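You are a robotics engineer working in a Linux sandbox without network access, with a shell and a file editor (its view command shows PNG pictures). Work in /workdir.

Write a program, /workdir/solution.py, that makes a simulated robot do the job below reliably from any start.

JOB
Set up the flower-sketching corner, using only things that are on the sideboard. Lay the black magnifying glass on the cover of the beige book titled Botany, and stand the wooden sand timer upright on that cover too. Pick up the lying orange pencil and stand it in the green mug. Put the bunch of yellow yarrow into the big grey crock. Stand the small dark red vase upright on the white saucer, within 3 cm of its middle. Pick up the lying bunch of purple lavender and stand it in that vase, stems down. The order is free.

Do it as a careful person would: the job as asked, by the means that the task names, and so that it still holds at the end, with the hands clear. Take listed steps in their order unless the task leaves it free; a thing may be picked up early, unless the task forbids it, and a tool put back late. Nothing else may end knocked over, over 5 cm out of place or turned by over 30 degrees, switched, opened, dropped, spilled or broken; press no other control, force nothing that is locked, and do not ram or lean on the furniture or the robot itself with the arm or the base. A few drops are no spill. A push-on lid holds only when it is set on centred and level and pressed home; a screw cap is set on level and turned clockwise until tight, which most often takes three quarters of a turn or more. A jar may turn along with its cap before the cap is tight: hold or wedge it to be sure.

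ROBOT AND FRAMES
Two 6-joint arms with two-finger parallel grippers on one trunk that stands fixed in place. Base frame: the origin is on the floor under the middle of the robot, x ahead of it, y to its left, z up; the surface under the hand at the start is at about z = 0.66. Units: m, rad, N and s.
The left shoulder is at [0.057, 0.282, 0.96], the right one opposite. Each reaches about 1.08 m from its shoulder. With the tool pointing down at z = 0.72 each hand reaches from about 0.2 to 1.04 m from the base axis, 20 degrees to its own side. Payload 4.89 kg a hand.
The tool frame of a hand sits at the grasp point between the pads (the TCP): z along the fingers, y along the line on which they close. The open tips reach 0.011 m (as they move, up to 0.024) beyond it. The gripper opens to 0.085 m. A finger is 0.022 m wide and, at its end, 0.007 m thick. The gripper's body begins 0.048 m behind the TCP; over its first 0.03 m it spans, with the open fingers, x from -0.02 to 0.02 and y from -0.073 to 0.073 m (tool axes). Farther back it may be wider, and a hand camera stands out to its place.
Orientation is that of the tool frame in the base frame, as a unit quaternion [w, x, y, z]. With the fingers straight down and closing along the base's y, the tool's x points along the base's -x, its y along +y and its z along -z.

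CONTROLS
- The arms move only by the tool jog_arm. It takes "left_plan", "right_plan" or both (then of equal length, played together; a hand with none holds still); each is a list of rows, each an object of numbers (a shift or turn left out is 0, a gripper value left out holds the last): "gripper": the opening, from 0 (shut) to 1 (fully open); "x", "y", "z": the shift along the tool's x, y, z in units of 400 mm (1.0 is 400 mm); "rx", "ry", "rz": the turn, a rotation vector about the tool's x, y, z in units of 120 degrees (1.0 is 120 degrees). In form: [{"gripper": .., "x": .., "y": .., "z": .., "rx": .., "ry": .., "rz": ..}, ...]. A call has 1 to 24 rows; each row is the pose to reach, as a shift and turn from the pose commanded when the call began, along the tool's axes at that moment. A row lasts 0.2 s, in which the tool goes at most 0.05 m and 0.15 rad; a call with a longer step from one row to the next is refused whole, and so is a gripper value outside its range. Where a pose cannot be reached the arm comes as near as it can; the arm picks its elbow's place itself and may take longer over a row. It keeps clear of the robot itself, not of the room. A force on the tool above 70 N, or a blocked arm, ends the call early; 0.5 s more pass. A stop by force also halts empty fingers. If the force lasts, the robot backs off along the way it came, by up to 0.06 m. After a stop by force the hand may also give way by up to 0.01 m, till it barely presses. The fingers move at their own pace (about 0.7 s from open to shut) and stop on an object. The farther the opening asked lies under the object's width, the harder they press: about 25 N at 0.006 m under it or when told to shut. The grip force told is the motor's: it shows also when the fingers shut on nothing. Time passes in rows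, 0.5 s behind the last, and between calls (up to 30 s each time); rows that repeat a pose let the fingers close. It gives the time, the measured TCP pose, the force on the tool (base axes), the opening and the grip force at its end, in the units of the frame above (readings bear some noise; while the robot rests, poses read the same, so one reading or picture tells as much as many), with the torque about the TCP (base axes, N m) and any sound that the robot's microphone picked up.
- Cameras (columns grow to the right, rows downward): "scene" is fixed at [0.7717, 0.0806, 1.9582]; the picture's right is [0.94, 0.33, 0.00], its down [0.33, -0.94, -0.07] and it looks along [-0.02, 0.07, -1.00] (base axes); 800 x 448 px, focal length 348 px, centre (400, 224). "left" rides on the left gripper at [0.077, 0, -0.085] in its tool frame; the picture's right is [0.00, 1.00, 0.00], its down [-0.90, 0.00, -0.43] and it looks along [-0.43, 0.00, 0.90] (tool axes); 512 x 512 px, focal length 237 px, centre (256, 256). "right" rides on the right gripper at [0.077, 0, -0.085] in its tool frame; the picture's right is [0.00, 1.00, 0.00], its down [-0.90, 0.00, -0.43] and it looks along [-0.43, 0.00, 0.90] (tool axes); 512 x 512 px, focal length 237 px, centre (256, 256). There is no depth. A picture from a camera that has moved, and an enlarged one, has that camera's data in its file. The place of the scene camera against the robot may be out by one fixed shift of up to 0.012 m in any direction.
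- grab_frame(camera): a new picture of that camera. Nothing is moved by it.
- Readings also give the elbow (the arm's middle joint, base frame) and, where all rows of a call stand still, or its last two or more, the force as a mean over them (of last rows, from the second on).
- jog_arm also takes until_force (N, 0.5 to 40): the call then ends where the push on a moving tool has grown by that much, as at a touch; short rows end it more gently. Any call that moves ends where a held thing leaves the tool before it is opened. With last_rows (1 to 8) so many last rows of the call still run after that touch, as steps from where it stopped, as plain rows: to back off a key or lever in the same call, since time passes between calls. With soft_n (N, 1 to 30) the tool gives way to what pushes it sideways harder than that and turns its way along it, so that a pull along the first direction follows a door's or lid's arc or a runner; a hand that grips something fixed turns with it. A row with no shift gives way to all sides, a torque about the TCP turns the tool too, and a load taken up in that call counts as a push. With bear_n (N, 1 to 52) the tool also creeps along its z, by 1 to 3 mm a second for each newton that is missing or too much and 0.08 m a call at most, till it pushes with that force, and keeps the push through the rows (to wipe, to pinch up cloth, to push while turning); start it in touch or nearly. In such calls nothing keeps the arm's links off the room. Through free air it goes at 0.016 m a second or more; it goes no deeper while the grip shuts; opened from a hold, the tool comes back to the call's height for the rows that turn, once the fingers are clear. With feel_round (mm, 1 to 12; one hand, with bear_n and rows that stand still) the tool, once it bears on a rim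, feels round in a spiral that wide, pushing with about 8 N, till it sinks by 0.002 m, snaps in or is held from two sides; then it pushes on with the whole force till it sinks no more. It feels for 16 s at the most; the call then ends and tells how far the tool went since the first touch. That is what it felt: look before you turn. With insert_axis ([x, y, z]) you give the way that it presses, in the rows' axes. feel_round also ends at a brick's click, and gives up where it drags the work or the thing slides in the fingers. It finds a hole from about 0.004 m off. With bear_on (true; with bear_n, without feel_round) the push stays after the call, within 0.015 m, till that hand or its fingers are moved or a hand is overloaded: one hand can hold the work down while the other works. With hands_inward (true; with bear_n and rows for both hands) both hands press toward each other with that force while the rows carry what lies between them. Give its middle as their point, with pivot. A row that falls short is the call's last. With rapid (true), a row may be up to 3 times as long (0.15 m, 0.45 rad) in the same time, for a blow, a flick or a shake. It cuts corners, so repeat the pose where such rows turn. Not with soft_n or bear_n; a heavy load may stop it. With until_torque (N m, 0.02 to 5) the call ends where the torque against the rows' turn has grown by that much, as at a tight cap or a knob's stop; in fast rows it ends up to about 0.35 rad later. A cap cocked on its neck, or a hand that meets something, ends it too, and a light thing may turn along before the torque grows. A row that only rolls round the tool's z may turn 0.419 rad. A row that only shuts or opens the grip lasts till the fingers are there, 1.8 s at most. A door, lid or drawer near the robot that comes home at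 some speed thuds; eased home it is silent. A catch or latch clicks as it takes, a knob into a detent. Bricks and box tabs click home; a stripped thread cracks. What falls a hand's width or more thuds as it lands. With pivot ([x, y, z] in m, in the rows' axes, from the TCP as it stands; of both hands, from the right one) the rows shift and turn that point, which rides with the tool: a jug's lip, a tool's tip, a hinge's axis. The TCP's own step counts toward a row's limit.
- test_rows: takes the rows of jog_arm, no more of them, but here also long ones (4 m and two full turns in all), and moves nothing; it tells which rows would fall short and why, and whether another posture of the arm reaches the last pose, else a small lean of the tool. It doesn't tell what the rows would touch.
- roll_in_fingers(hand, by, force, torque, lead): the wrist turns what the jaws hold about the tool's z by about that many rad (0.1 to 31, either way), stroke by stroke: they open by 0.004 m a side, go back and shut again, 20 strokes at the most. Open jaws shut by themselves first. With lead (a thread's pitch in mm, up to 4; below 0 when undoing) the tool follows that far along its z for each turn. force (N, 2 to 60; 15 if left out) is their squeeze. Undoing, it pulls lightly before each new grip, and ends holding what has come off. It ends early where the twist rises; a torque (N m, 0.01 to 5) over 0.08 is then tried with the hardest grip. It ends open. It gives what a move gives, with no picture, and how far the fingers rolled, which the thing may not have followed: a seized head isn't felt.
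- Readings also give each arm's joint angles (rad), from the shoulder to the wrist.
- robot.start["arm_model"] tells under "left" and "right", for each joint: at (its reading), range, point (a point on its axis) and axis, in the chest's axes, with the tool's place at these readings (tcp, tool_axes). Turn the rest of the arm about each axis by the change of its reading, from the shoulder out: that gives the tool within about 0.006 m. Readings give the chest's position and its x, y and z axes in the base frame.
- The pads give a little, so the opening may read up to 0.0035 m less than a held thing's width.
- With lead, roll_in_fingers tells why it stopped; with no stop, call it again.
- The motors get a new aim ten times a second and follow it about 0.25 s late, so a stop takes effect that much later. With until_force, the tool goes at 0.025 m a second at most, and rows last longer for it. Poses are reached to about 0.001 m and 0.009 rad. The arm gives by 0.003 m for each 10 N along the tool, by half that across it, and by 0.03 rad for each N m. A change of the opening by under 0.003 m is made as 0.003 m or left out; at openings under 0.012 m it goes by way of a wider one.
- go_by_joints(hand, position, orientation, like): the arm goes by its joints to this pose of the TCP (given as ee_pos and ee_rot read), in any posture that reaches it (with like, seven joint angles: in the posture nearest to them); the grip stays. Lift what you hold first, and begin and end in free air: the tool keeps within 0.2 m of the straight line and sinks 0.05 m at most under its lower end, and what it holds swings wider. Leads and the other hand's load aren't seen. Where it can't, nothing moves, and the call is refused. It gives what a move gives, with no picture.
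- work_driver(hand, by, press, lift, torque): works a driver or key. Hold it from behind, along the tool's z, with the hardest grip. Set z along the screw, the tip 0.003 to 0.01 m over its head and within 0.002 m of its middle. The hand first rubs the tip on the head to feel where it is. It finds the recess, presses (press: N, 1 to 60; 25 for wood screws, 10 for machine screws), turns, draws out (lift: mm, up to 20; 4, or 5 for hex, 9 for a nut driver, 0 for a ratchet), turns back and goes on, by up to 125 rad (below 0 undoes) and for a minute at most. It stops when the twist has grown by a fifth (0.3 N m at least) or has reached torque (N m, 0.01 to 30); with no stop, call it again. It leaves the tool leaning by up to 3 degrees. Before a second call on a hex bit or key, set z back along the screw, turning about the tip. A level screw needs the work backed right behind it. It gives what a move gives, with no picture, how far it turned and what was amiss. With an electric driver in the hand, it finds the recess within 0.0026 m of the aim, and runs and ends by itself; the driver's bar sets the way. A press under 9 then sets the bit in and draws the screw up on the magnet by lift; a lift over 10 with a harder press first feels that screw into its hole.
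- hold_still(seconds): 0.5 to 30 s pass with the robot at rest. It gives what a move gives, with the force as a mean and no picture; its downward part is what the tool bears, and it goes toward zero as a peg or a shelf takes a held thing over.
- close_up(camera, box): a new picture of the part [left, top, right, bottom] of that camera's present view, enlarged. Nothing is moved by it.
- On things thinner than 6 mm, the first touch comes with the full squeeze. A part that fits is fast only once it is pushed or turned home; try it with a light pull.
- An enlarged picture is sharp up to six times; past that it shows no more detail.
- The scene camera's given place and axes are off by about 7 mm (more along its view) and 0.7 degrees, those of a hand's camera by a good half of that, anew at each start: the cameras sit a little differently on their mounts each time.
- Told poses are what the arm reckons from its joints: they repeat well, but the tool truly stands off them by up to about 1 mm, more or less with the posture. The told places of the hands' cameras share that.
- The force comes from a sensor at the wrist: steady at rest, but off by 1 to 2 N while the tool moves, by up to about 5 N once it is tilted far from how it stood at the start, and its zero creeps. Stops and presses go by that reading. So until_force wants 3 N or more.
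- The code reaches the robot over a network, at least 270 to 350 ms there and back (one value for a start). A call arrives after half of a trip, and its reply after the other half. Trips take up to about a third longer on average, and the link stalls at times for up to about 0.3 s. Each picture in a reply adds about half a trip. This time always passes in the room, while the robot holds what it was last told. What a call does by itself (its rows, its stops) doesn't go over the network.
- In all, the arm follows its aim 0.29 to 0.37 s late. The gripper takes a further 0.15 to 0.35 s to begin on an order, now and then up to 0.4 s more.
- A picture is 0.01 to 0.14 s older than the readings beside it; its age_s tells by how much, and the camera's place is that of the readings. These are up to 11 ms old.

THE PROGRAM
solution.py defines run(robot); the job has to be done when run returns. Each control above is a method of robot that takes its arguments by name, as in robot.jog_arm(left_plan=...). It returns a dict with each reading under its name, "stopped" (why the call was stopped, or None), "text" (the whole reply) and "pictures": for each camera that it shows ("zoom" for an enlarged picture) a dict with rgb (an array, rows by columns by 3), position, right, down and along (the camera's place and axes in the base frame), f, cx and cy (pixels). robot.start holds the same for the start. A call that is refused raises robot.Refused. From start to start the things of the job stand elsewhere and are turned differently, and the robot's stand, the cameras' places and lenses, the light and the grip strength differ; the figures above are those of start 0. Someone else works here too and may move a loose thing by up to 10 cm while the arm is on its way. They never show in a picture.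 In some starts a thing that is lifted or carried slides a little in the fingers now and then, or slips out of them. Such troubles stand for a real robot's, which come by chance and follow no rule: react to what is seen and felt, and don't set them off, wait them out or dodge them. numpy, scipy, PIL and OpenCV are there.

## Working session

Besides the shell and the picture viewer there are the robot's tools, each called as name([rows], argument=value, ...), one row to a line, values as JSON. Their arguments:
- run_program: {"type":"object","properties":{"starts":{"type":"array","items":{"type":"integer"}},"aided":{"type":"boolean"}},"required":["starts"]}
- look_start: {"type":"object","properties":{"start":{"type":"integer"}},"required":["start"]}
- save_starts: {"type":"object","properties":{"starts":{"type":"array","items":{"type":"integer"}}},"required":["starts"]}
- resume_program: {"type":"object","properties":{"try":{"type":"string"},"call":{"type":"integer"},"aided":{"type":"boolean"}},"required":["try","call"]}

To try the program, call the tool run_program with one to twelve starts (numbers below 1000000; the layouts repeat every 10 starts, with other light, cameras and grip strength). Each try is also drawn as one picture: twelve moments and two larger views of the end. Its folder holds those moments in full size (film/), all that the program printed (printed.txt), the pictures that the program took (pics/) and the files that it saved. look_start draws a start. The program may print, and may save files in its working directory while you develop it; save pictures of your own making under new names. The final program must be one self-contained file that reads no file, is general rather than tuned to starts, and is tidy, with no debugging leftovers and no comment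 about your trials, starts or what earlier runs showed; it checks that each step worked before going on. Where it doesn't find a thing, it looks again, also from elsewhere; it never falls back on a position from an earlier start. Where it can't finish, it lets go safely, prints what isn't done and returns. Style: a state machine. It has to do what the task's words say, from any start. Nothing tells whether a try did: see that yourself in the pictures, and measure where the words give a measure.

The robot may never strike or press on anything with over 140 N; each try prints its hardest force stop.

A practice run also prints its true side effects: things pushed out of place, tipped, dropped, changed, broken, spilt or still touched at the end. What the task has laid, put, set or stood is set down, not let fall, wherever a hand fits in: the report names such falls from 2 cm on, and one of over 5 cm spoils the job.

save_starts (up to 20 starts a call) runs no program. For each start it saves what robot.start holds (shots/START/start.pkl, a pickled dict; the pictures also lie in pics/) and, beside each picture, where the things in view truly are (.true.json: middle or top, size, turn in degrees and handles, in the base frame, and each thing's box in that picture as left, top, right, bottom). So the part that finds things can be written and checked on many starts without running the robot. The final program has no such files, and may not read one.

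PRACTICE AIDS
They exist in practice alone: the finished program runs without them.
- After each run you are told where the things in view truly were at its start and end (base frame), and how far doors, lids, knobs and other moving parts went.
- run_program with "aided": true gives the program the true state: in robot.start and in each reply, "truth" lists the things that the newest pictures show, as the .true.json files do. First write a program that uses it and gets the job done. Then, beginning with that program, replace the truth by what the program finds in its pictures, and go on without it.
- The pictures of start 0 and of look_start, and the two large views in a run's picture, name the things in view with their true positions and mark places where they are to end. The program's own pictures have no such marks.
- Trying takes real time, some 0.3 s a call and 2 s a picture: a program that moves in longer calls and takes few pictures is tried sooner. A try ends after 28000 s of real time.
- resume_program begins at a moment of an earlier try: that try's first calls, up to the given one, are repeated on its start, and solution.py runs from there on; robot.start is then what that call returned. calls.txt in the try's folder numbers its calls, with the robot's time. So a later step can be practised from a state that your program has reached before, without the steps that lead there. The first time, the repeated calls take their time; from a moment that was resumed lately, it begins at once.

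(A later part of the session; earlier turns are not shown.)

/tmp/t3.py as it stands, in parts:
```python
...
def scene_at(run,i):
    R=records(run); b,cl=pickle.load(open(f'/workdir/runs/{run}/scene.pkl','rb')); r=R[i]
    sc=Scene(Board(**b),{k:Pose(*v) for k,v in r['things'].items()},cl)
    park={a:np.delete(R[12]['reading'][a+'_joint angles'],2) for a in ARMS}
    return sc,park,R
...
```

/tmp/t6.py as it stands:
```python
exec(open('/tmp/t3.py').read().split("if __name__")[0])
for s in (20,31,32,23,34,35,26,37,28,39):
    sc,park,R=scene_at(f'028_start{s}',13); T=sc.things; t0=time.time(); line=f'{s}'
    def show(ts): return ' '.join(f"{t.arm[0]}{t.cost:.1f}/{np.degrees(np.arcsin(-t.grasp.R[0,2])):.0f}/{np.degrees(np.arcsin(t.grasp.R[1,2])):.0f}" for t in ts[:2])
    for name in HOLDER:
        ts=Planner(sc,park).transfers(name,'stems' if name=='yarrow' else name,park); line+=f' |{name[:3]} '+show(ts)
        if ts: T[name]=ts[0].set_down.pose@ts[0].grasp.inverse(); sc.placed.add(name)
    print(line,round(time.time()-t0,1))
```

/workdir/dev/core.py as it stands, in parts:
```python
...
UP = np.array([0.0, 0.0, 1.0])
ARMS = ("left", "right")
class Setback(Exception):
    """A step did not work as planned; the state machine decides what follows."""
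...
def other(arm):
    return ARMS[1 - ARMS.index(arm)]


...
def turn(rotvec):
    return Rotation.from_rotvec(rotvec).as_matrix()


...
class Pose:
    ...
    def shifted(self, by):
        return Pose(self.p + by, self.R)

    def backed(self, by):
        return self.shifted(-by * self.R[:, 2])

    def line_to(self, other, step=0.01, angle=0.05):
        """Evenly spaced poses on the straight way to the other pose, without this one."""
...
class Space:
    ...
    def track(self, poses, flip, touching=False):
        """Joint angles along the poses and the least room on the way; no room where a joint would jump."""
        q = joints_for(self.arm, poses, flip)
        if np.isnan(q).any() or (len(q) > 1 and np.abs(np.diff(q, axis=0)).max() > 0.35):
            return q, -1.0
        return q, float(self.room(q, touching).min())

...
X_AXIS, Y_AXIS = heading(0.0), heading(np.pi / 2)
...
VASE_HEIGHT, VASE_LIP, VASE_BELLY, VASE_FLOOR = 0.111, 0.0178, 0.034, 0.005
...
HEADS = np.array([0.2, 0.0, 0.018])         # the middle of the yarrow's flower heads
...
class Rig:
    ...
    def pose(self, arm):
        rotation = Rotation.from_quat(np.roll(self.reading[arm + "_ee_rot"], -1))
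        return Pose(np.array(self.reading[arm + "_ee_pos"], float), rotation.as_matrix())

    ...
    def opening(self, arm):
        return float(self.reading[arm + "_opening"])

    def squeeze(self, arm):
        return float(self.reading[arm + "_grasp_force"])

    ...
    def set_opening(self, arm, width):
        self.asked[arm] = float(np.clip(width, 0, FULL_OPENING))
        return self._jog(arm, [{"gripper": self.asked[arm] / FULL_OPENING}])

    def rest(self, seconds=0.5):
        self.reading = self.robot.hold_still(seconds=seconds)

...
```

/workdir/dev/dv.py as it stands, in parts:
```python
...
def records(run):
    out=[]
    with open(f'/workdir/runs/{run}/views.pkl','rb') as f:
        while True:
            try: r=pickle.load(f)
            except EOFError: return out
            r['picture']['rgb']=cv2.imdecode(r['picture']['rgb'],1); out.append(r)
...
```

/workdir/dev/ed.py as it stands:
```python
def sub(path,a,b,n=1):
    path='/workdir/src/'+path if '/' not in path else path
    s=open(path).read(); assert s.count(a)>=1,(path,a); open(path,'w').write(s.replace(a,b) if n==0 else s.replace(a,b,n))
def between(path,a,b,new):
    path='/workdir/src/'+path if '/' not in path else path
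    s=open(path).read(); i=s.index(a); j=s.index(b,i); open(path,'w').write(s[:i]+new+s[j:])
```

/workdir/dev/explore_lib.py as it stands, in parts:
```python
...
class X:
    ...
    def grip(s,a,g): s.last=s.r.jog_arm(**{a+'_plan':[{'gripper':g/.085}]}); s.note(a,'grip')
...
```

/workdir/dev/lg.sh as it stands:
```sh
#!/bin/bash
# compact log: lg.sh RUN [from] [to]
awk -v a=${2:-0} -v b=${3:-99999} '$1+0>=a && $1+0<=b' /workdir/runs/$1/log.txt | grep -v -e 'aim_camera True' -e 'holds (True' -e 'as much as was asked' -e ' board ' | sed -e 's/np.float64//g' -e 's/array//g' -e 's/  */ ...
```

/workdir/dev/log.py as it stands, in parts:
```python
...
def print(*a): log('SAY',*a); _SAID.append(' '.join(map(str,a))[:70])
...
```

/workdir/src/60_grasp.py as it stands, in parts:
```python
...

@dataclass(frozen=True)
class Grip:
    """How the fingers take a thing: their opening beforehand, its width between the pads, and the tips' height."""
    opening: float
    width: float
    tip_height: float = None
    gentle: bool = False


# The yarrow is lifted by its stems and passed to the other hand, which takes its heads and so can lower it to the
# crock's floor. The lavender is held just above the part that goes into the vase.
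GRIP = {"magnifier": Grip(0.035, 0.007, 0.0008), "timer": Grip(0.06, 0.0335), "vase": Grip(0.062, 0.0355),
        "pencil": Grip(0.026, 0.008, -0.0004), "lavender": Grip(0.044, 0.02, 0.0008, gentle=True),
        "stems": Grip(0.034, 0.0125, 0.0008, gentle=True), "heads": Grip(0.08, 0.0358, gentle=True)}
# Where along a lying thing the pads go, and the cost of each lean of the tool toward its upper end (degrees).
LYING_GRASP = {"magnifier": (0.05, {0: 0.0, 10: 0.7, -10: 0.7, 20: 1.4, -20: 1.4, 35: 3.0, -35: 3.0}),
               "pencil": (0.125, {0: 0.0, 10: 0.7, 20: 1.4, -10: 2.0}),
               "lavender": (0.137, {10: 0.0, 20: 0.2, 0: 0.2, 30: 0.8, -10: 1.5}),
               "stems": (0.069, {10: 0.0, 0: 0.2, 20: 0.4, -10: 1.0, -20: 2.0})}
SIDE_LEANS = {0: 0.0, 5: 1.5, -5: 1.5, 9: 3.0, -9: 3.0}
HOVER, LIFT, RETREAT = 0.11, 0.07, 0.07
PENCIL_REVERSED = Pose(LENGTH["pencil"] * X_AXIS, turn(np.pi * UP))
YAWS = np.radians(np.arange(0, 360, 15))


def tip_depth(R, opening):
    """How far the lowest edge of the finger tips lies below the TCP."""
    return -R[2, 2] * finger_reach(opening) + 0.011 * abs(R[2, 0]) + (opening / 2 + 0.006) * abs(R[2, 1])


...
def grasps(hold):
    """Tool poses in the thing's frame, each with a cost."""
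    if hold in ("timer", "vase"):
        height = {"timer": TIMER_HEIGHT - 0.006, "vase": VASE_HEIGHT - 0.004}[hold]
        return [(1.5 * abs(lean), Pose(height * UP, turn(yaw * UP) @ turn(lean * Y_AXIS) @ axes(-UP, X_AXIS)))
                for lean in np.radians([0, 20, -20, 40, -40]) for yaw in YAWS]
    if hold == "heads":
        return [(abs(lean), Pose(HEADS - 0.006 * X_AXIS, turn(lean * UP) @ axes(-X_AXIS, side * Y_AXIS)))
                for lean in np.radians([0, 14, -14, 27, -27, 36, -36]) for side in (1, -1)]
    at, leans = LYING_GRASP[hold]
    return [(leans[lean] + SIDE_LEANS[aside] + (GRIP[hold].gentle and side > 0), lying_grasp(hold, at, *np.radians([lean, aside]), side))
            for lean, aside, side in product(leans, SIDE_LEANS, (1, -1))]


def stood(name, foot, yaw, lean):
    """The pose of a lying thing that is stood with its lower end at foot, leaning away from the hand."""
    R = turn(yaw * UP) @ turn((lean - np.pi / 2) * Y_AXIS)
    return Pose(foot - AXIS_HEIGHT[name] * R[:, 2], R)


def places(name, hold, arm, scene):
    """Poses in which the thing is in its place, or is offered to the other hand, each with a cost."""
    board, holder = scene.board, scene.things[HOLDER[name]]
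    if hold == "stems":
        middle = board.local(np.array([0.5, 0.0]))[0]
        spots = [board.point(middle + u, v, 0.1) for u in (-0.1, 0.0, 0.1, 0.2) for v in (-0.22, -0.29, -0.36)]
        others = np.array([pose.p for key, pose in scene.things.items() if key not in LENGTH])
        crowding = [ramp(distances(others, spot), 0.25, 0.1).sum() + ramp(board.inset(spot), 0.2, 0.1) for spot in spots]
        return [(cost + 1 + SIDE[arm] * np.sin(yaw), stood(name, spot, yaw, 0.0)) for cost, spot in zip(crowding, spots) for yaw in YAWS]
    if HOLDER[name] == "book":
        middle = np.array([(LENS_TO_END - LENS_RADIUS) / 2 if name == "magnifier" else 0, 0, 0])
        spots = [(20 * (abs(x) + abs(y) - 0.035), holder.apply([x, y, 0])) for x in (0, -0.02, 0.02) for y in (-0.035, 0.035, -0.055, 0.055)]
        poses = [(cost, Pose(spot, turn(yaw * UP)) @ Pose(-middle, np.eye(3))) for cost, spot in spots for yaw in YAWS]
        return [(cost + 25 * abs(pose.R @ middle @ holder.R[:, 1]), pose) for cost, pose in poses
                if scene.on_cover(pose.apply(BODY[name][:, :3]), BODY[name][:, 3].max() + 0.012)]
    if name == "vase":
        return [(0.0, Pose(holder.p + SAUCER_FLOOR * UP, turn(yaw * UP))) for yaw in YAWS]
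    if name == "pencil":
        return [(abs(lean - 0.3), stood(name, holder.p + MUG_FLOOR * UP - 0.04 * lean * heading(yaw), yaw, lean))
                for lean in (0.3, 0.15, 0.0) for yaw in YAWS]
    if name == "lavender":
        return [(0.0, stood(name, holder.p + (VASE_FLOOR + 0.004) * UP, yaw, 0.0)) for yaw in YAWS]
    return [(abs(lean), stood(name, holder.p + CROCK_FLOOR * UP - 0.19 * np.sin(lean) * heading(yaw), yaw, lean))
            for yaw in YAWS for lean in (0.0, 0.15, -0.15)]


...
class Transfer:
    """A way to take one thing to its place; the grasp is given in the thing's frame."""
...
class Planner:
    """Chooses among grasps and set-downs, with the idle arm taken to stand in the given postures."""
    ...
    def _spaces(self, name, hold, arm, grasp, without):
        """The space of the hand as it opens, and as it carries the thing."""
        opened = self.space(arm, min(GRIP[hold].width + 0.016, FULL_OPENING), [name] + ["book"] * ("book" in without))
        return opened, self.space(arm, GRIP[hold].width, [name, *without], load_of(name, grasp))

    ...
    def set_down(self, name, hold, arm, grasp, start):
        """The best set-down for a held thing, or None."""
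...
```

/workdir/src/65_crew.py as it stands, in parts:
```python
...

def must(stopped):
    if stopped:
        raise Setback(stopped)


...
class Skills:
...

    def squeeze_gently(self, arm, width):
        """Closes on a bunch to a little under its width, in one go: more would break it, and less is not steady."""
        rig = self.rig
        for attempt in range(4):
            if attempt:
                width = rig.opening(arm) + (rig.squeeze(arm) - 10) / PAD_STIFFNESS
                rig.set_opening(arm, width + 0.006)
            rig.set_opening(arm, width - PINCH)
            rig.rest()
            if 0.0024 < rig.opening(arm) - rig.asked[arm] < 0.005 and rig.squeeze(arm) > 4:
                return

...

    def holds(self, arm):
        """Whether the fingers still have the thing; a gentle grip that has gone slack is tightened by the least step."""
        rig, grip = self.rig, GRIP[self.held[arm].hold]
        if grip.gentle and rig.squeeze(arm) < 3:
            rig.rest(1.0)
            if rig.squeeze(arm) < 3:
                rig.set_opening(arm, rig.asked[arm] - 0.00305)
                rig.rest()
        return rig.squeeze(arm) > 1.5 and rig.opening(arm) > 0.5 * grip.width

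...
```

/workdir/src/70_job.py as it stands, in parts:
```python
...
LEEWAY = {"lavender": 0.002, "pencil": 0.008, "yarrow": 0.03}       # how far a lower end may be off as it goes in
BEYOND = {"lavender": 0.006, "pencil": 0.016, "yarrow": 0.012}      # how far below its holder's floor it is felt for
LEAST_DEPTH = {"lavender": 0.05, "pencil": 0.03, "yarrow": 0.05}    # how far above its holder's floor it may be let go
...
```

```bash
cd /workdir; python3 - <<'EOF'
exec(open('dev/ed.py').read())
between('60_grasp.py','@dataclass(frozen=True)\nclass Grip','HOVER, LIFT','''@dataclass(frozen=True)
class Grip:
    """How the fingers take a thing: their opening beforehand, its width between the pads, and the tips' height.

    A bunch is squeezed gently: first to `pinch` under its width, then on till the grip force is `force`.
    """
    opening: float
    width: float
    tip_height: float = None
    pinch: float = None
    force: float = None

    @property
    def gentle(self):
        return self.pinch is not None


# The yarrow is lifted by its stems and passed to the other hand, which takes its heads and so can lower it to the
# crock's floor.
GRIP = {"magnifier": Grip(0.035, 0.007, 0.0008), "timer": Grip(0.06, 0.0335), "vase": Grip(0.062, 0.0355),
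        "pencil": Grip(0.026, 0.008, -0.0004), "lavender": Grip(0.062, 0.0463, -0.0004, 0.003, 6.5),
        "stems": Grip(0.034, 0.0128, 0.0008, 0.0034, 7.0), "heads": Grip(0.08, 0.037, None, 0.0015, 8.0)}
# Where along a lying thing the pads go, and the cost of each lean of the tool toward its upper end (degrees).
LYING_GRASP = {"magnifier": (0.05, {0: 0.0, 10: 0.7, -10: 0.7, 20: 1.4, -20: 1.4, 35: 3.0, -35: 3.0}),
               "pencil": (0.125, {0: 0.0, 10: 0.7, 20: 1.4, -10: 2.0}),
               "lavender": (0.175, {10: 0.0, 20: 0.3, 0: 0.2, 30: 2.0, -10: 3.0}),
               "stems": (0.069, {10: 0.0, 0: 0.2, 20: 0.4, -10: 1.0, -20: 2.0})}
SIDE_LEANS = {0: 0.0, 3: 1.0, -3: 1.2, 5: 2.5, -5: 2.5, 9: 4.0, -9: 4.0}
''')
sub('60_grasp.py','''Pose(HEADS - 0.006 * X_AXIS, turn(lean * UP)''','''Pose(HEADS, turn(lean * UP)''')
sub('60_grasp.py','''stood(name, holder.p + (VASE_FLOOR + 0.004) * UP, yaw, 0.0))''','''stood(name, holder.p + VASE_FLOOR * UP, yaw, 0.0))''')
sub('70_job.py','BEYOND = {"lavender": 0.006,','BEYOND = {"lavender": 0.003,')
between('65_crew.py','    def squeeze_gently','    def holds','''    def squeeze_gently(self, arm, grip):
        """Closes on a bunch till the squeeze holds it, which is well under what breaks it.

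        The fingers cannot make small steps, so they get a little narrower by way of a wider opening.
        """
        rig, asked = self.rig, grip.width - grip.pinch
        for _ in range(6):
            rig.set_opening(arm, asked)
            rig.rest()
            if rig.squeeze(arm) >= grip.force or rig.opening(arm) - asked > 0.0032 or asked < 0.4 * grip.width:
                return
            if rig.squeeze(arm) > 2.5:
                rig.set_opening(arm, asked + 0.0035)
                asked -= 0.0013
            else:
                asked -= 0.0034

    def close_on(self, arm, grip):
        rig = self.rig
        if grip.gentle:
            self.squeeze_gently(arm, grip)
        else:
            rig.set_opening(arm, 0.0)
        if abs(rig.opening(arm) - grip.width) > (0.3 * grip.width if grip.gentle else 0.004) or rig.squeeze(arm) < 3:
            raise Setback("the fingers did not close on the thing as expected")

''')
between('65_crew.py','PINCH = ','def must','')
EOF
bash dev/mk.sh; python3 /tmp/t6.py | sed -E 's/\|(mag|tim|vas|pen)[^|]*//g'; cat > /tmp/t9.py <<'EOF'
exec(open('/tmp/t3.py').read().split("if __name__")[0])
R=records('052_start35'); i=[k for k,r in enumerate(R) if r['state']=='align' and r['name']=='yarrow'][1]
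sc,park,R=scene_at('052_start35',i); r=R[i]; sc.placed={'magnifier','timer'}
now={a:np.delete(r['reading'][a+'_joint angles'],2) for a in ARMS}; arm=r['arm']; grasp=Pose(*r['grasp'])
P0=Planner(sc,{**now,other(arm):park[other(arm)]}); d=P0.set_down('yarrow','heads',arm,grasp,now[arm]); print(d.cost,d.pose.p,d.above.p,d.q_above)
t=Transfer('yarrow','heads',arm,0,None,grasp,None,d)
for P in (P0,Planner(sc,now)):
  for s in ([0,0,0],[-.001,.002,0]):
    sp=P._spaces('yarrow','heads',arm,grasp,[]); pose,above=d.pose.shifted(np.array(s)),d.above.shifted(np.array(s))
    print(sp[0].track(pose.line_to(pose.backed(RETREAT),.02),np.sign(d.q_above[4]),True)[1],sp[1].track(pose.line_to(above,.02),np.sign(d.q_above[4]),True)[1])
EOF
python3 /tmp/t9.py
```

```text
20 |yar l2.3/20/0 l2.5/10/0 |lav l2.5/10/0 l2.9/20/0 
31 |yar r1.9/10/0 r2.2/20/0 |lav l3.2/10/0 r3.5/10/0 
32 |yar l2.2/20/0 l2.4/10/0 |lav l1.6/10/0 l1.6/20/0 
23 |yar l2.3/20/0 l2.4/10/0 |lav r2.7/20/0 r2.8/10/0 
34 |yar r2.4/10/0 r2.4/20/0 |lav l1.7/20/0 l1.8/10/0 
35 |yar l2.0/20/0 l2.4/10/0 |lav l2.0/10/0 l2.1/20/0 
26 |yar r2.0/10/0 r2.2/20/0 |lav r2.2/20/0 l2.3/20/0 
37 |yar l2.4/10/0 l2.6/20/0 |lav r2.6/20/0 r2.7/10/0 
28 |yar r1.9/10/0 l2.2/20/0 |lav r8.1/-0/3 r8.8/-0/5 
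39 |yar r1.9/10/0 r2.2/20/0 |lav r1.9/20/0 r2.1/10/0 
1.7456029696939825 [ 0.7145 -0.3628  0.867 ] [ 0.7145 -0.3628  1.122 ] [-0.1183  0.3638  1.1896  1.5534  1.5708  0.9289]
0.014464871125793508 0.014406731313829208
0.014292547480342848 0.0121832930200402
0.0016208209964277097 0.001325546804902985
-5.409763116132407e-05 -0.0003548885209029608
```

```bash
cd /workdir; W=140 bash dev/lg.sh 052_start35 672 760 | grep -v -e 'holds' | cut -c1-140 | head -50
```

```text
 674.7 end grasp ([0.762, 0.051, 0.742], 115.0, 2) cpu 0.7
 674.7 CARRY lavender call 265
 686.4 end carry ([0.576, -0.067, 0.902], 129.0, 103) cpu 0.1
 686.4 ALIGN lavender call 268
 691.3 see end #87x1 0.39/0.94 [-0.099 0.039 0. ] -21 sight_lower_end
 696.2 see end #89x1 0.33/1.00 [-0.114 0.004 0. ] -3 sight_lower_end
 696.2 hang 2 shift in tool [ -3.8 -22.7 39.9] turn 18.9 eyes [(87, (0.32)), (131, (0.35))]
 696.2 see vase #89x2 0.45/1.00 [ 0.574 -0.058 0.667] 15 find_near
 701.7 see end #91x1 0.33/1.00 [-0.144 -0.001 0. ] 1 sight_lower_end
 701.7 hang 1 shift in tool [-1.8 -0.1 -2.1] turn 1.0 eyes [(130, (0.31))]
 701.7 see vase #91x1 0.61/0.93 [ 0.573 -0.058 0.667] 15 find_near
 704.6 end align ([0.566, -0.056, 0.911], 25.0, 88) cpu 1.5
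 704.6 SET_DOWN lavender call 278
 716.6 lower ((-0.0049), ([0.5, 0.2, 6.8]), 0.0264, 16.5)
 716.6 see vase #92x1 0.15/0.33 [ 0.576 -0.057 0.667] 15 match_in_place
 721.9 see vase #93x1 0.77/0.37 [ 0.574 -0.052 0.667] 15 find_near
 721.9 see vase #95x1 0.30/0.50 [ 0.586 -0.052 0.667] 15 find_near
 721.9 see vase #95x2 0.54/0.53 [ 0.574 -0.052 0.667] 15 find_near
 735.5 lower ((-0.0027), ([-0.2, 0.3, 3.4]), 0.0264, 15.4)
 737.1 grip r 44.4: 45.2/0.4
 739.4 end set_down ([0.513, -0.033, 0.794], -133.0, 92) cpu 0.4
 739.4 CHECK lavender call 291
 739.4 area purple right #96 19.7
 739.4 end check ([0.507, -0.028, 0.794], -72.0, 86) cpu 0.0
 739.4 CHOOSE lavender call 292
 739.4 plan pencil left flip 1.0 cost 2.8 lean 0 side -1.0 down [0.7697 0.442 0.7818] cpu 0.3
 739.4 APPROACH pencil call 292
 742.0 ODD 294 jog_arm ['heard: thu']
 752.5 see pencil #97x1 0.87/1.00 [0.409 0.128 0.66 ] 90 find_near
 755.4 end approach ([0.41, 0.219, 0.664], 0.0, 90) cpu 0.5
 755.4 GRASP pencil call 298
 757.5 see pencil #98x1 0.84/1.00 [0.41 0.128 0.66 ] 90 match_in_place
```

View /workdir/runs/052_start35/film.png

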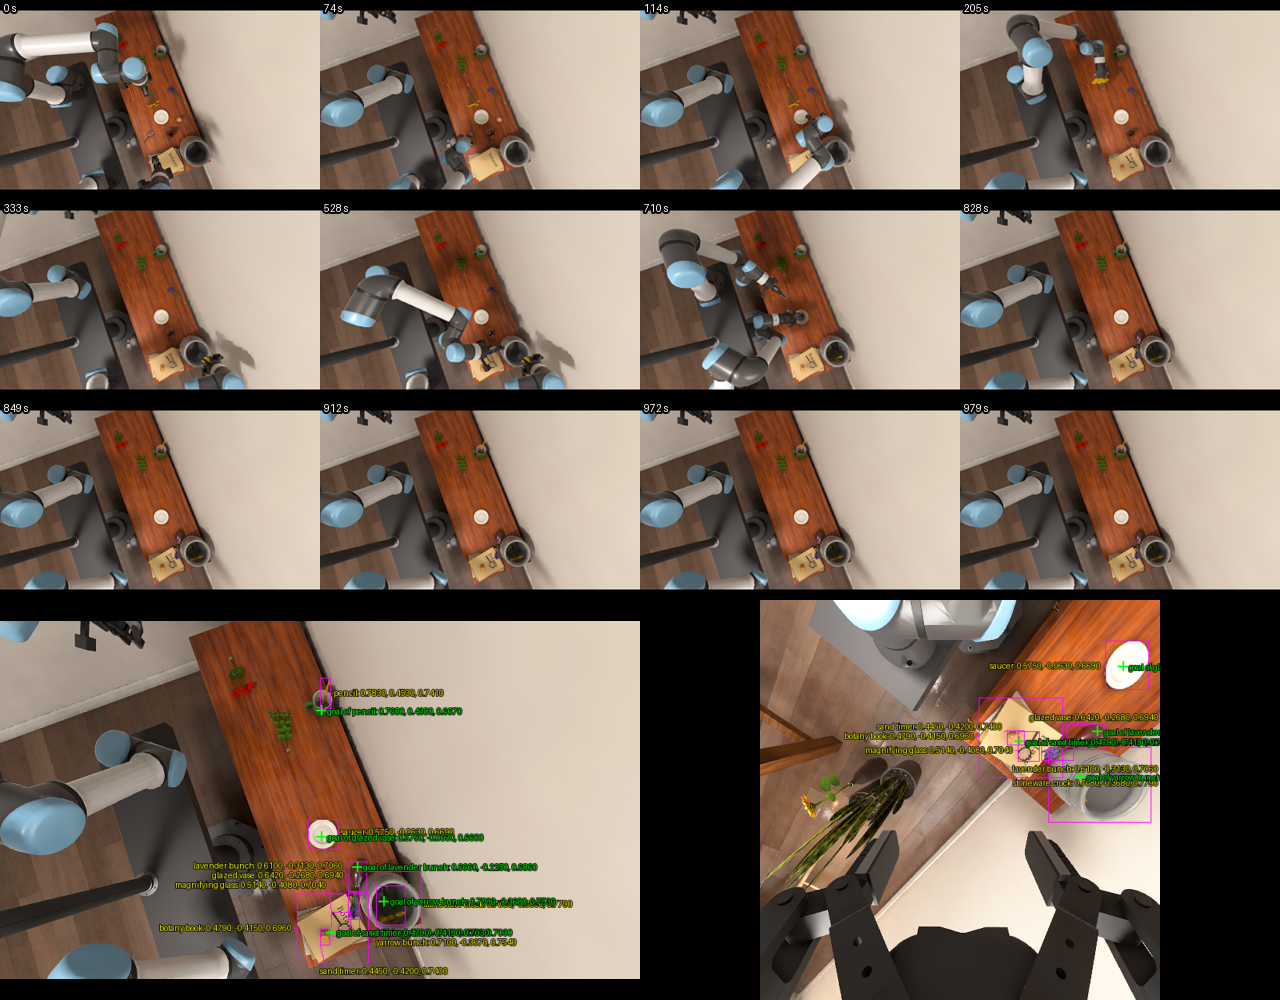

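```bash
cd /workdir; wc -l src/*.py; cat src/00_head.py src/10_kin.py src/20_plan.py
```

```text
   102 src/00_head.py
   132 src/10_kin.py
   195 src/20_plan.py
   226 src/30_view.py
    89 src/35_things.py
   384 src/40_find.py
   117 src/50_rig.py
   281 src/60_grasp.py
   217 src/65_crew.py
   357 src/70_job.py
  2100 total
"""Sets up the flower-sketching corner on the sideboard."""
from dataclasses import dataclass, field, replace
from enum import Enum
from itertools import combinations, islice, product

import cv2
import numpy as np
from scipy import ndimage
from scipy.optimize import least_squares
from scipy.spatial.transform import Rotation

UP = np.array([0.0, 0.0, 1.0])
ARMS = ("left", "right")


class Setback(Exception):
    """A step did not work as planned; the state machine decides what follows."""


class Missing(Setback):
    """A thing is not where it should be."""

    def __init__(self, name):
        super().__init__(f"the {name} is not where it should be")
        self.name = name


def other(arm):
    return ARMS[1 - ARMS.index(arm)]


# ---------------------------------------------------------------- geometry

def unit(v):
    v = np.asarray(v, float)
    return v / np.linalg.norm(v, axis=-1, keepdims=True)


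def heading(angle):
    return np.array([np.cos(angle), np.sin(angle), 0.0])


def azimuth(v):
    return float(np.arctan2(v[1], v[0]))


def at_height(point, z):
    return np.array([point[0], point[1], z])


def gap(a, b):
    """Horizontal distance of two points."""
    return float(np.hypot(a[0] - b[0], a[1] - b[1]))


def turn(rotvec):
    return Rotation.from_rotvec(rotvec).as_matrix()


def turn_between(a, b):
    """The shortest rotation that takes direction a to direction b."""
    axis = np.cross(a, b)
    sine = np.linalg.norm(axis)
    return np.eye(3) if sine < 1e-9 else turn(axis / sine * np.arctan2(sine, np.dot(a, b)))


def axes(z, x_hint):
    """A rotation with this z axis whose x axis is as near to the hint as can be."""
    z = unit(z)
    x = unit(x_hint - z * np.dot(x_hint, z))
    return np.column_stack([x, np.cross(z, x), z])


@dataclass(frozen=True)
class Pose:
    p: np.ndarray
    R: np.ndarray

    def __matmul__(self, other):
        return Pose(self.p + self.R @ other.p, self.R @ other.R)

    def inverse(self):
        return Pose(-self.R.T @ self.p, self.R.T)

    def apply(self, points):
        return np.asarray(points) @ self.R.T + self.p

    def shifted(self, by):
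        return Pose(self.p + by, self.R)

    def backed(self, by):
        return self.shifted(-by * self.R[:, 2])

    def line_to(self, other, step=0.01, angle=0.05):
        """Evenly spaced poses on the straight way to the other pose, without this one."""
        spin = Rotation.from_matrix(self.R.T @ other.R).as_rotvec()
        count = int(max(np.linalg.norm(other.p - self.p) / step, np.linalg.norm(spin) / angle)) + 1
        parts = np.arange(1, count + 1) / count
        turns = turn(parts[:, None] * spin)
        return [Pose(self.p + k * (other.p - self.p), self.R @ r) for k, r in zip(parts, turns)]


# ---------------------------------------------------------------- the arms

SIDE = {"left": 1.0, "right": -1.0}
UPPER_ARM, FOREARM, WRIST_OFFSET, WRIST_LINK, TOOL_LENGTH = 0.425, 0.392, 0.134, 0.1, 0.242
JOINT_LOW = np.array([-2.92, -1.60, 0.25, -1.11, -2.92, -3.02])
JOINT_HIGH = np.array([2.92, 1.90, 2.80, 4.72, 2.92, 3.02])
WRIST_BEND = 0.22           # the least distance of the fifth joint from its singular angles
FULL_OPENING = 0.085


def shoulder(arm):
    return np.array([0.06, 0.42 * SIDE[arm], 0.96])


def arm_chain(arm, q):
    """Joint places and tool poses for rows of six joint angles."""
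    q, side = np.atleast_2d(q), SIDE[arm]
    swing = -side * q[:, 0]
    ahead = np.column_stack([np.cos(swing), np.sin(swing), np.zeros(len(q))])
    inward = -side * np.cross(UP, ahead)
    cos, sin = (lambda a: np.cos(a)[:, None]), (lambda a: np.sin(a)[:, None])
    elbow = shoulder(arm) + UPPER_ARM * (ahead * sin(q[:, 1]) + UP * cos(q[:, 1]))
    bend = q[:, 1] + q[:, 2]
    forearm_end = elbow + FOREARM * (ahead * sin(bend) + UP * cos(bend))
    link = ahead * cos(bend - q[:, 3]) - UP * sin(bend - q[:, 3])
    wrist = forearm_end + WRIST_OFFSET * inward + WRIST_LINK * link
    z = inward * cos(q[:, 4]) + side * np.cross(link, inward) * sin(q[:, 4])
    x = -link * cos(q[:, 5]) + side * np.cross(z, link) * sin(q[:, 5])
    return dict(inward=inward, elbow=elbow, forearm_end=forearm_end, link=link, wrist=wrist,
                p=wrist + TOOL_LENGTH * z, R=np.stack([x, np.cross(z, x), z], axis=2))


def tool_poses(arm, q):
    chain = arm_chain(arm, q)
    return [Pose(p, R) for p, R in zip(chain["p"], chain["R"])]


def joints_for(arm, poses, flip):
    """Joint angles for the poses in one of the two wrist postures; NaN rows are out of reach."""
    side = SIDE[arm]
    R = np.array([pose.R for pose in poses])
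    x, z = R[:, :, 0], R[:, :, 2]
    reach = np.array([pose.p for pose in poses]) - TOOL_LENGTH * z - shoulder(arm)
    dot = lambda a, b: np.sum(a * b, axis=1)
    with np.errstate(invalid="ignore", divide="ignore"):
        out = np.sqrt(reach[:, 0] ** 2 + reach[:, 1] ** 2 - WRIST_OFFSET ** 2)
        swing = np.arctan2(reach[:, 1], reach[:, 0]) + np.arctan2(side * WRIST_OFFSET, out)
        ahead = np.column_stack([np.cos(swing), np.sin(swing), np.zeros(len(R))])
        inward = -side * np.cross(UP, ahead)
        q4 = flip * np.arccos(np.clip(dot(z, inward), -1, 1))
        link = side * np.cross(inward, z) / np.sin(q4)[:, None]
        far, high = out - WRIST_LINK * dot(link, ahead), reach[:, 2] - WRIST_LINK * link[:, 2]
        q2 = np.arccos((far ** 2 + high ** 2 - UPPER_ARM ** 2 - FOREARM ** 2) / (2 * UPPER_ARM * FOREARM))
        q1 = np.arctan2(far, high) - np.arctan2(FOREARM * np.sin(q2), UPPER_ARM + FOREARM * np.cos(q2))
        q3 = (q1 + q2 + np.arctan2(link[:, 2], dot(link, ahead)) + 1.3) % (2 * np.pi) - 1.3
        q5 = np.arctan2(side * dot(x, np.cross(z, link)), -dot(x, link))
        q = np.column_stack([(-side * swing + np.pi) % (2 * np.pi) - np.pi, q1, q2, q3, q4, q5])
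        good = np.all((q >= JOINT_LOW) & (q <= JOINT_HIGH), axis=1) & (np.abs(q4) > WRIST_BEND)
    q[~good] = np.nan
    return q


def joint_line(a, b, step=0.04):
    """Joint angles on the straight way from a to b, with both ends."""
    span = np.abs(b - a) @ np.array([1.0, 1.0, 0.8, 0.45, 0.4, 0.25])
    return np.linspace(a, b, int(max(span / step, np.abs(b - a).max() / 0.1)) + 2)


def finger_reach(opening):
    """How far the finger tips reach beyond the TCP."""
    return 0.024 - 0.013 * (opening / FULL_OPENING) ** 2


def finger_balls(opening):
    """Balls (x, y, z, radius) in the tool frame that cover the two pads."""
    tip, y = finger_reach(opening), opening / 2 + 0.004
    return np.array([(x, s * y, tip - back, 0.005) for s in (-1, 1) for x in (-0.0065, 0.0065)
                     for back in (0.005, 0.014, 0.024)])


def hand_balls(opening):
    """Balls in the tool frame that cover the gripper behind its pads, and the camera."""
    tip, y, part = finger_reach(opening), opening / 2, opening / FULL_OPENING
    balls = [(0, 0, z, 0.041) for z in (-0.105, -0.125, -0.15)]
    balls += [(0, -0.018, -0.078, 0.031), (0, 0.018, -0.078, 0.031)]
    balls += [(0.05, 0, -0.105, 0.018), (0.085, 0, -0.1, 0.031)]
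    for s in (-1, 1):
        balls += [(0, s * (y + 0.008), tip - 0.033, 0.014), (0, s * (y + 0.012), tip - 0.046, 0.018),
                  (0, s * (0.034 + 0.022 * part), -0.043 - 0.008 * part, 0.019),
                  (0, s * (0.046 + 0.009 * part), -0.066 - 0.006 * part, 0.02), (0, s * 0.04, -0.085, 0.02)]
    return np.array(balls)


def link_balls(arm, chain):
    """Centres and radii of balls that cover the links: first the upper arm and forearm, then the wrist."""
    inward, elbow, end, wrist = chain["inward"], chain["elbow"], chain["forearm_end"], chain["wrist"]
    base, link, z = shoulder(arm) + 0 * elbow, chain["link"], chain["R"][:, :, 2]
    rods = [(base - 0.1 * UP, base + 0.02 * UP, 0.068, 3), (base + 0.06 * inward, base + 0.15 * inward, 0.066, 2),
            (base + 0.138 * inward, elbow + 0.138 * inward, 0.055, 8), (elbow, elbow + 0.15 * inward, 0.066, 4),
            (elbow, end, 0.046, 9), (end - 0.025 * inward, end + 0.13 * inward, 0.047, 4),
            (wrist - 0.125 * link, wrist, 0.047, 4), (wrist - 0.025 * z, wrist + 0.06 * z, 0.047, 3)]
    centres = [a + k * (b - a) for a, b, _, n in rods for k in np.linspace(0, 1, n)]
    return np.stack(centres, axis=1), np.concatenate([[r] * n for _, _, r, n in rods])


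def arm_balls(arm, q, opening=FULL_OPENING):
    """Centres and radii of balls that cover a whole arm in one posture."""
    chain = arm_chain(arm, q)
    centres, radii = link_balls(arm, chain)
    hand = np.vstack([finger_balls(opening) + [0, 0, 0, 0.004], hand_balls(opening)])
    return np.vstack([centres[0], hand[:, :3] @ chain["R"][0].T + chain["p"][0]]), np.concatenate([radii, hand[:, 3]])


def blocked(eyes, targets, centres, radii):
    """For each line of sight, whether one of the balls lies on it."""
    eyes, targets = np.broadcast_arrays(np.atleast_2d(eyes), np.atleast_2d(targets))
    line, offset = (targets - eyes)[:, None], centres - eyes[:, None]
    part = np.clip((offset * line).sum(axis=2) / (line ** 2).sum(axis=2), 0, 1)
    return (np.linalg.norm(offset - part[..., None] * line, axis=2) < radii).any(axis=1)


BASE_BALLS, INNER_BALLS, MID_BALLS, LINK_BALLS = 5, 17, 26, 37      # where base, upper arm, forearm and wrist end


def beam_distance(points):
    """Distance from the robot's cross beam, its column and its mast."""
    out = np.abs(points - [0.005, 0.0, 0.765]) - [0.148, 0.558, 0.035]
    beam = np.linalg.norm(np.maximum(out, 0), axis=-1) + np.minimum(out.max(axis=-1), 0)
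    column = np.maximum(np.hypot(points[..., 0], points[..., 1]) - 0.12, points[..., 2] - 0.76)
    return np.minimum(np.minimum(beam, column), np.hypot(points[..., 0] + 0.1, points[..., 1]) - 0.035)


# ---------------------------------------------------------------- free space

@dataclass
class Board:
    """The sideboard's top: a point on its back edge, the way to the wall, and its extent."""
    origin: np.ndarray
    inward: np.ndarray
    depth: float
    ends: tuple
    z: float

    @property
    def along(self):
        return np.cross(UP, self.inward)

    def local(self, points):
        offset = np.asarray(points)[..., :2] - self.origin[:2]
        return offset @ self.along[:2], offset @ self.inward[:2]

    def point(self, u, v, height=0.0):
        return at_height(self.origin + u * self.along + v * self.inward, self.z + height)

    def inset(self, points):
        """How far points lie inside the top's edges."""
        u, v = self.local(points)
        return np.min([u - self.ends[0], self.ends[1] - u, v + self.depth, -v], axis=0)


WALL_GAP = 0.024            # between the sideboard's back edge and the wall


class Space:
    """Tells how much room one arm, with what it holds, has in given postures.

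    Obstacles are upright tubes (x, y, inner radius, outer radius, top); solid ones have a negative inner radius.
    """

    def __init__(self, board, tubes, arm, other_q, opening, load=None):
        self.board, self.arm = board, arm
        self.tubes = np.reshape(tubes, (-1, 5))
        fingers, hand = finger_balls(opening), hand_balls(opening)
        load = np.zeros((0, 4)) if load is None else load
        self.tool = np.vstack([hand, fingers, load])
        self.body = len(hand)
        self.other, self.other_radii = arm_balls(other(arm), other_q, 0.07)
        self.other_radii[:LINK_BALLS] += 0.015

    def clearance(self, centres, radii):
        """Each ball's distance from the wall and the things on the sideboard."""
        room = WALL_GAP - self.board.local(centres)[1] - radii
        if len(self.tubes):
            x, y, inner, outer, top = self.tubes.T
            low = centres[..., 2] - radii < top.max() + 0.06
            near = centres[low]
            out = np.hypot(near[:, :1] - x, near[:, 1:2] - y)
            aside, above = np.maximum(out - outer, inner - out), near[:, 2:] - top
            distance = np.hypot(np.maximum(aside, 0), np.maximum(above, 0)) + np.minimum(np.maximum(aside, above), 0)
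            room[low] = np.minimum(room[low], distance.min(axis=1) - np.broadcast_to(radii, low.shape)[low])
        return room

    @staticmethod
    def _apart(a, a_radii, b, b_radii):
        square = (a ** 2).sum(-1)[..., None] + (b ** 2).sum(-1)[..., None, :] - 2 * a @ np.swapaxes(b, -1, -2)
        return (np.sqrt(np.maximum(square, 0)) - a_radii[:, None] - b_radii).min(axis=(-1, -2))

    def hand_room(self, p, R, touching=False):
        """Room of the hand alone. When touching, the pads and the load may meet the top."""
        centres, radii = np.einsum("nij,mj->nmi", R, self.tool[:, :3]) + p[:, None], self.tool[:, 3]
        height = centres[..., 2] - radii - self.board.z
        height = height[:, :self.body] + 0.006 if touching else height
        room = np.minimum(self.clearance(centres, radii), beam_distance(centres) - radii - 0.01)
        return np.minimum(room.min(axis=1), height.min(axis=1)), centres

    def room(self, q, touching=False):
        """The least distance from anything, for each row of joint angles."""
        q = np.atleast_2d(q)
        valid = ~np.isnan(q).any(axis=1)
        result = np.full(len(q), -1.0)
        if not valid.any():
            return result
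        chain = arm_chain(self.arm, q[valid])
        room, tool = self.hand_room(chain["p"], chain["R"], touching)
        links, radii = link_balls(self.arm, chain)
        moving, sizes = links[:, BASE_BALLS:], radii[BASE_BALLS:]
        outer = np.concatenate([links[:, MID_BALLS + 4:], tool], axis=1)
        outer_radii = np.concatenate([radii[MID_BALLS + 4:], self.tool[:, 3]])
        result[valid] = np.min([
            room, self.clearance(moving, sizes).min(axis=1) - 0.008,
            (moving[..., 2] - sizes).min(axis=1) - self.board.z - 0.01,
            (beam_distance(moving) - sizes).min(axis=1) - 0.01,
            self._apart(outer, outer_radii, links[:, :INNER_BALLS], radii[:INNER_BALLS]) - 0.005,
            self._apart(tool, self.tool[:, 3], links[:, INNER_BALLS:MID_BALLS], radii[INNER_BALLS:MID_BALLS]),
            self._apart(moving, sizes, self.other, self.other_radii) - 0.012,
            self._apart(tool, self.tool[:, 3], self.other, self.other_radii) - 0.008], axis=0)
        return result

    def track(self, poses, flip, touching=False):
        """Joint angles along the poses and the least room on the way; no room where a joint would jump."""
        q = joints_for(self.arm, poses, flip)
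        if np.isnan(q).any() or (len(q) > 1 and np.abs(np.diff(q, axis=0)).max() > 0.35):
            return q, -1.0
        return q, float(self.room(q, touching).min())

    def route(self, start, goal, rng, upright=None, inset=-np.inf, margin=0.02):
        """Corners of a free way in joint space, or None.

        Upright is a tool direction that has to keep pointing up; the tool stays by inset inside the top's edges.
        """
        ends = np.array([start, goal])
        end_room = self.room(ends) - 0.002
        end_points = arm_chain(self.arm, ends)["p"]
        inset = min(inset, self.board.inset(end_points).min() - 0.015)

        def free(a, b):
            q = joint_line(a, b, 0.025)
            chain = arm_chain(self.arm, q)
            away = np.linalg.norm(chain["p"][:, None] - end_points, axis=2)
            needed = np.minimum(margin, (end_room + 0.2 * np.maximum(away - 0.02, 0)).min(axis=1))
            if upright is not None and (chain["R"] @ upright)[:, 2].min() < 0.96:
                return False
            if a[4] * b[4] < 0 and not flip_allowed(chain["p"]):
                return False
            if not self._over_board(chain["p"]).all() or self.board.inset(chain["p"]).min() < inset:
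                return False
            return all((self.room(q[k::4]) >= needed[k::4]).all() for k in range(min(4, len(q))))

        if free(start, goal):
            return [start, goal]
        trees = [[(start, None)], [(goal, None)]]
        for attempt in range(260):
            via = self._sample(ends, attempt, rng, upright)
            if via is None or self.room(via)[0] < margin:
                continue
            joined = [self._connect(tree, via, free) for tree in trees]
            if all(joined):
                return shortened(branch(trees[0])[::-1] + branch(trees[1])[1:], free)
        return None

    def _over_board(self, points):
        """Keeps the hand away from the parts of the room that were not looked at."""
        u, v = self.board.local(points)
        near = (u > self.board.ends[0] - 0.05) & (u < self.board.ends[1] - 0.1) & (v > -self.board.depth - 0.15)
        return (near | (points[:, 2] > 1.05) | (np.hypot(points[:, 0], points[:, 1]) < 0.62)) & (points[:, 0] > 0.1)

    def _sample(self, ends, attempt, rng, upright):
        """A posture to try as a corner: first straight above the ends, then ever farther afield."""
        if attempt < 6:
            q = ends[attempt % 2]
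            pose = tool_poses(self.arm, q)[0]
            pose = pose.shifted((0.07 * UP - 0.03 * self.board.inward) * (1 + attempt // 2))
        elif upright is not None or attempt % 3 == 0:
            q = ends[rng.integers(2)]
            a, b = arm_chain(self.arm, ends)["p"]
            place = a + rng.random() * (b - a) + rng.normal(0, 0.07, 3) + rng.uniform(0, 0.2) * UP
            pose = Pose(place, turn(UP * rng.normal(0, 0.8)) @ tool_poses(self.arm, q)[0].R)
        else:
            q = ends[0] + rng.random(6) * (ends[1] - ends[0]) + rng.normal(0, 0.2 + attempt / 500, 6)
            q = np.clip(q - [0, rng.uniform(0, 0.4), 0, 0, 0, 0], JOINT_LOW, JOINT_HIGH)
            same_posture = ends[0, 4] * ends[1, 4] > 0
            return None if abs(q[4]) < 0.4 or (same_posture and q[4] * ends[0, 4] < 0) else q
        q = joints_for(self.arm, [pose], np.sign(q[4]))[0]
        return None if np.isnan(q).any() else q

    @staticmethod
    def _connect(tree, via, free):
        for node in sorted(tree, key=lambda node: np.abs(node[0] - via).sum())[:3]:
            if free(node[0], via):
                tree.append((via, node))
                return True
        return False


def flip_allowed(points):
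    """A change of the wrist's posture has to keep the tool near the straight line and not let it sink."""
    straight = np.linspace(points[0], points[-1], len(points))
    return (np.linalg.norm(points - straight, axis=1).max() < 0.18
            and points[:, 2].min() > min(points[0, 2], points[-1, 2]) - 0.04)


def branch(tree):
    corners, node = [], tree[-1]
    while node:
        corners.append(node[0])
        node = node[1]
    return corners


def shortened(corners, free):
    kept, index = [corners[0]], 0
    while index < len(corners) - 1:
        index = next(k for k in range(len(corners) - 1, index, -1) if k == index + 1 or free(corners[index], corners[k]))
        kept.append(corners[index])
    return kept
```

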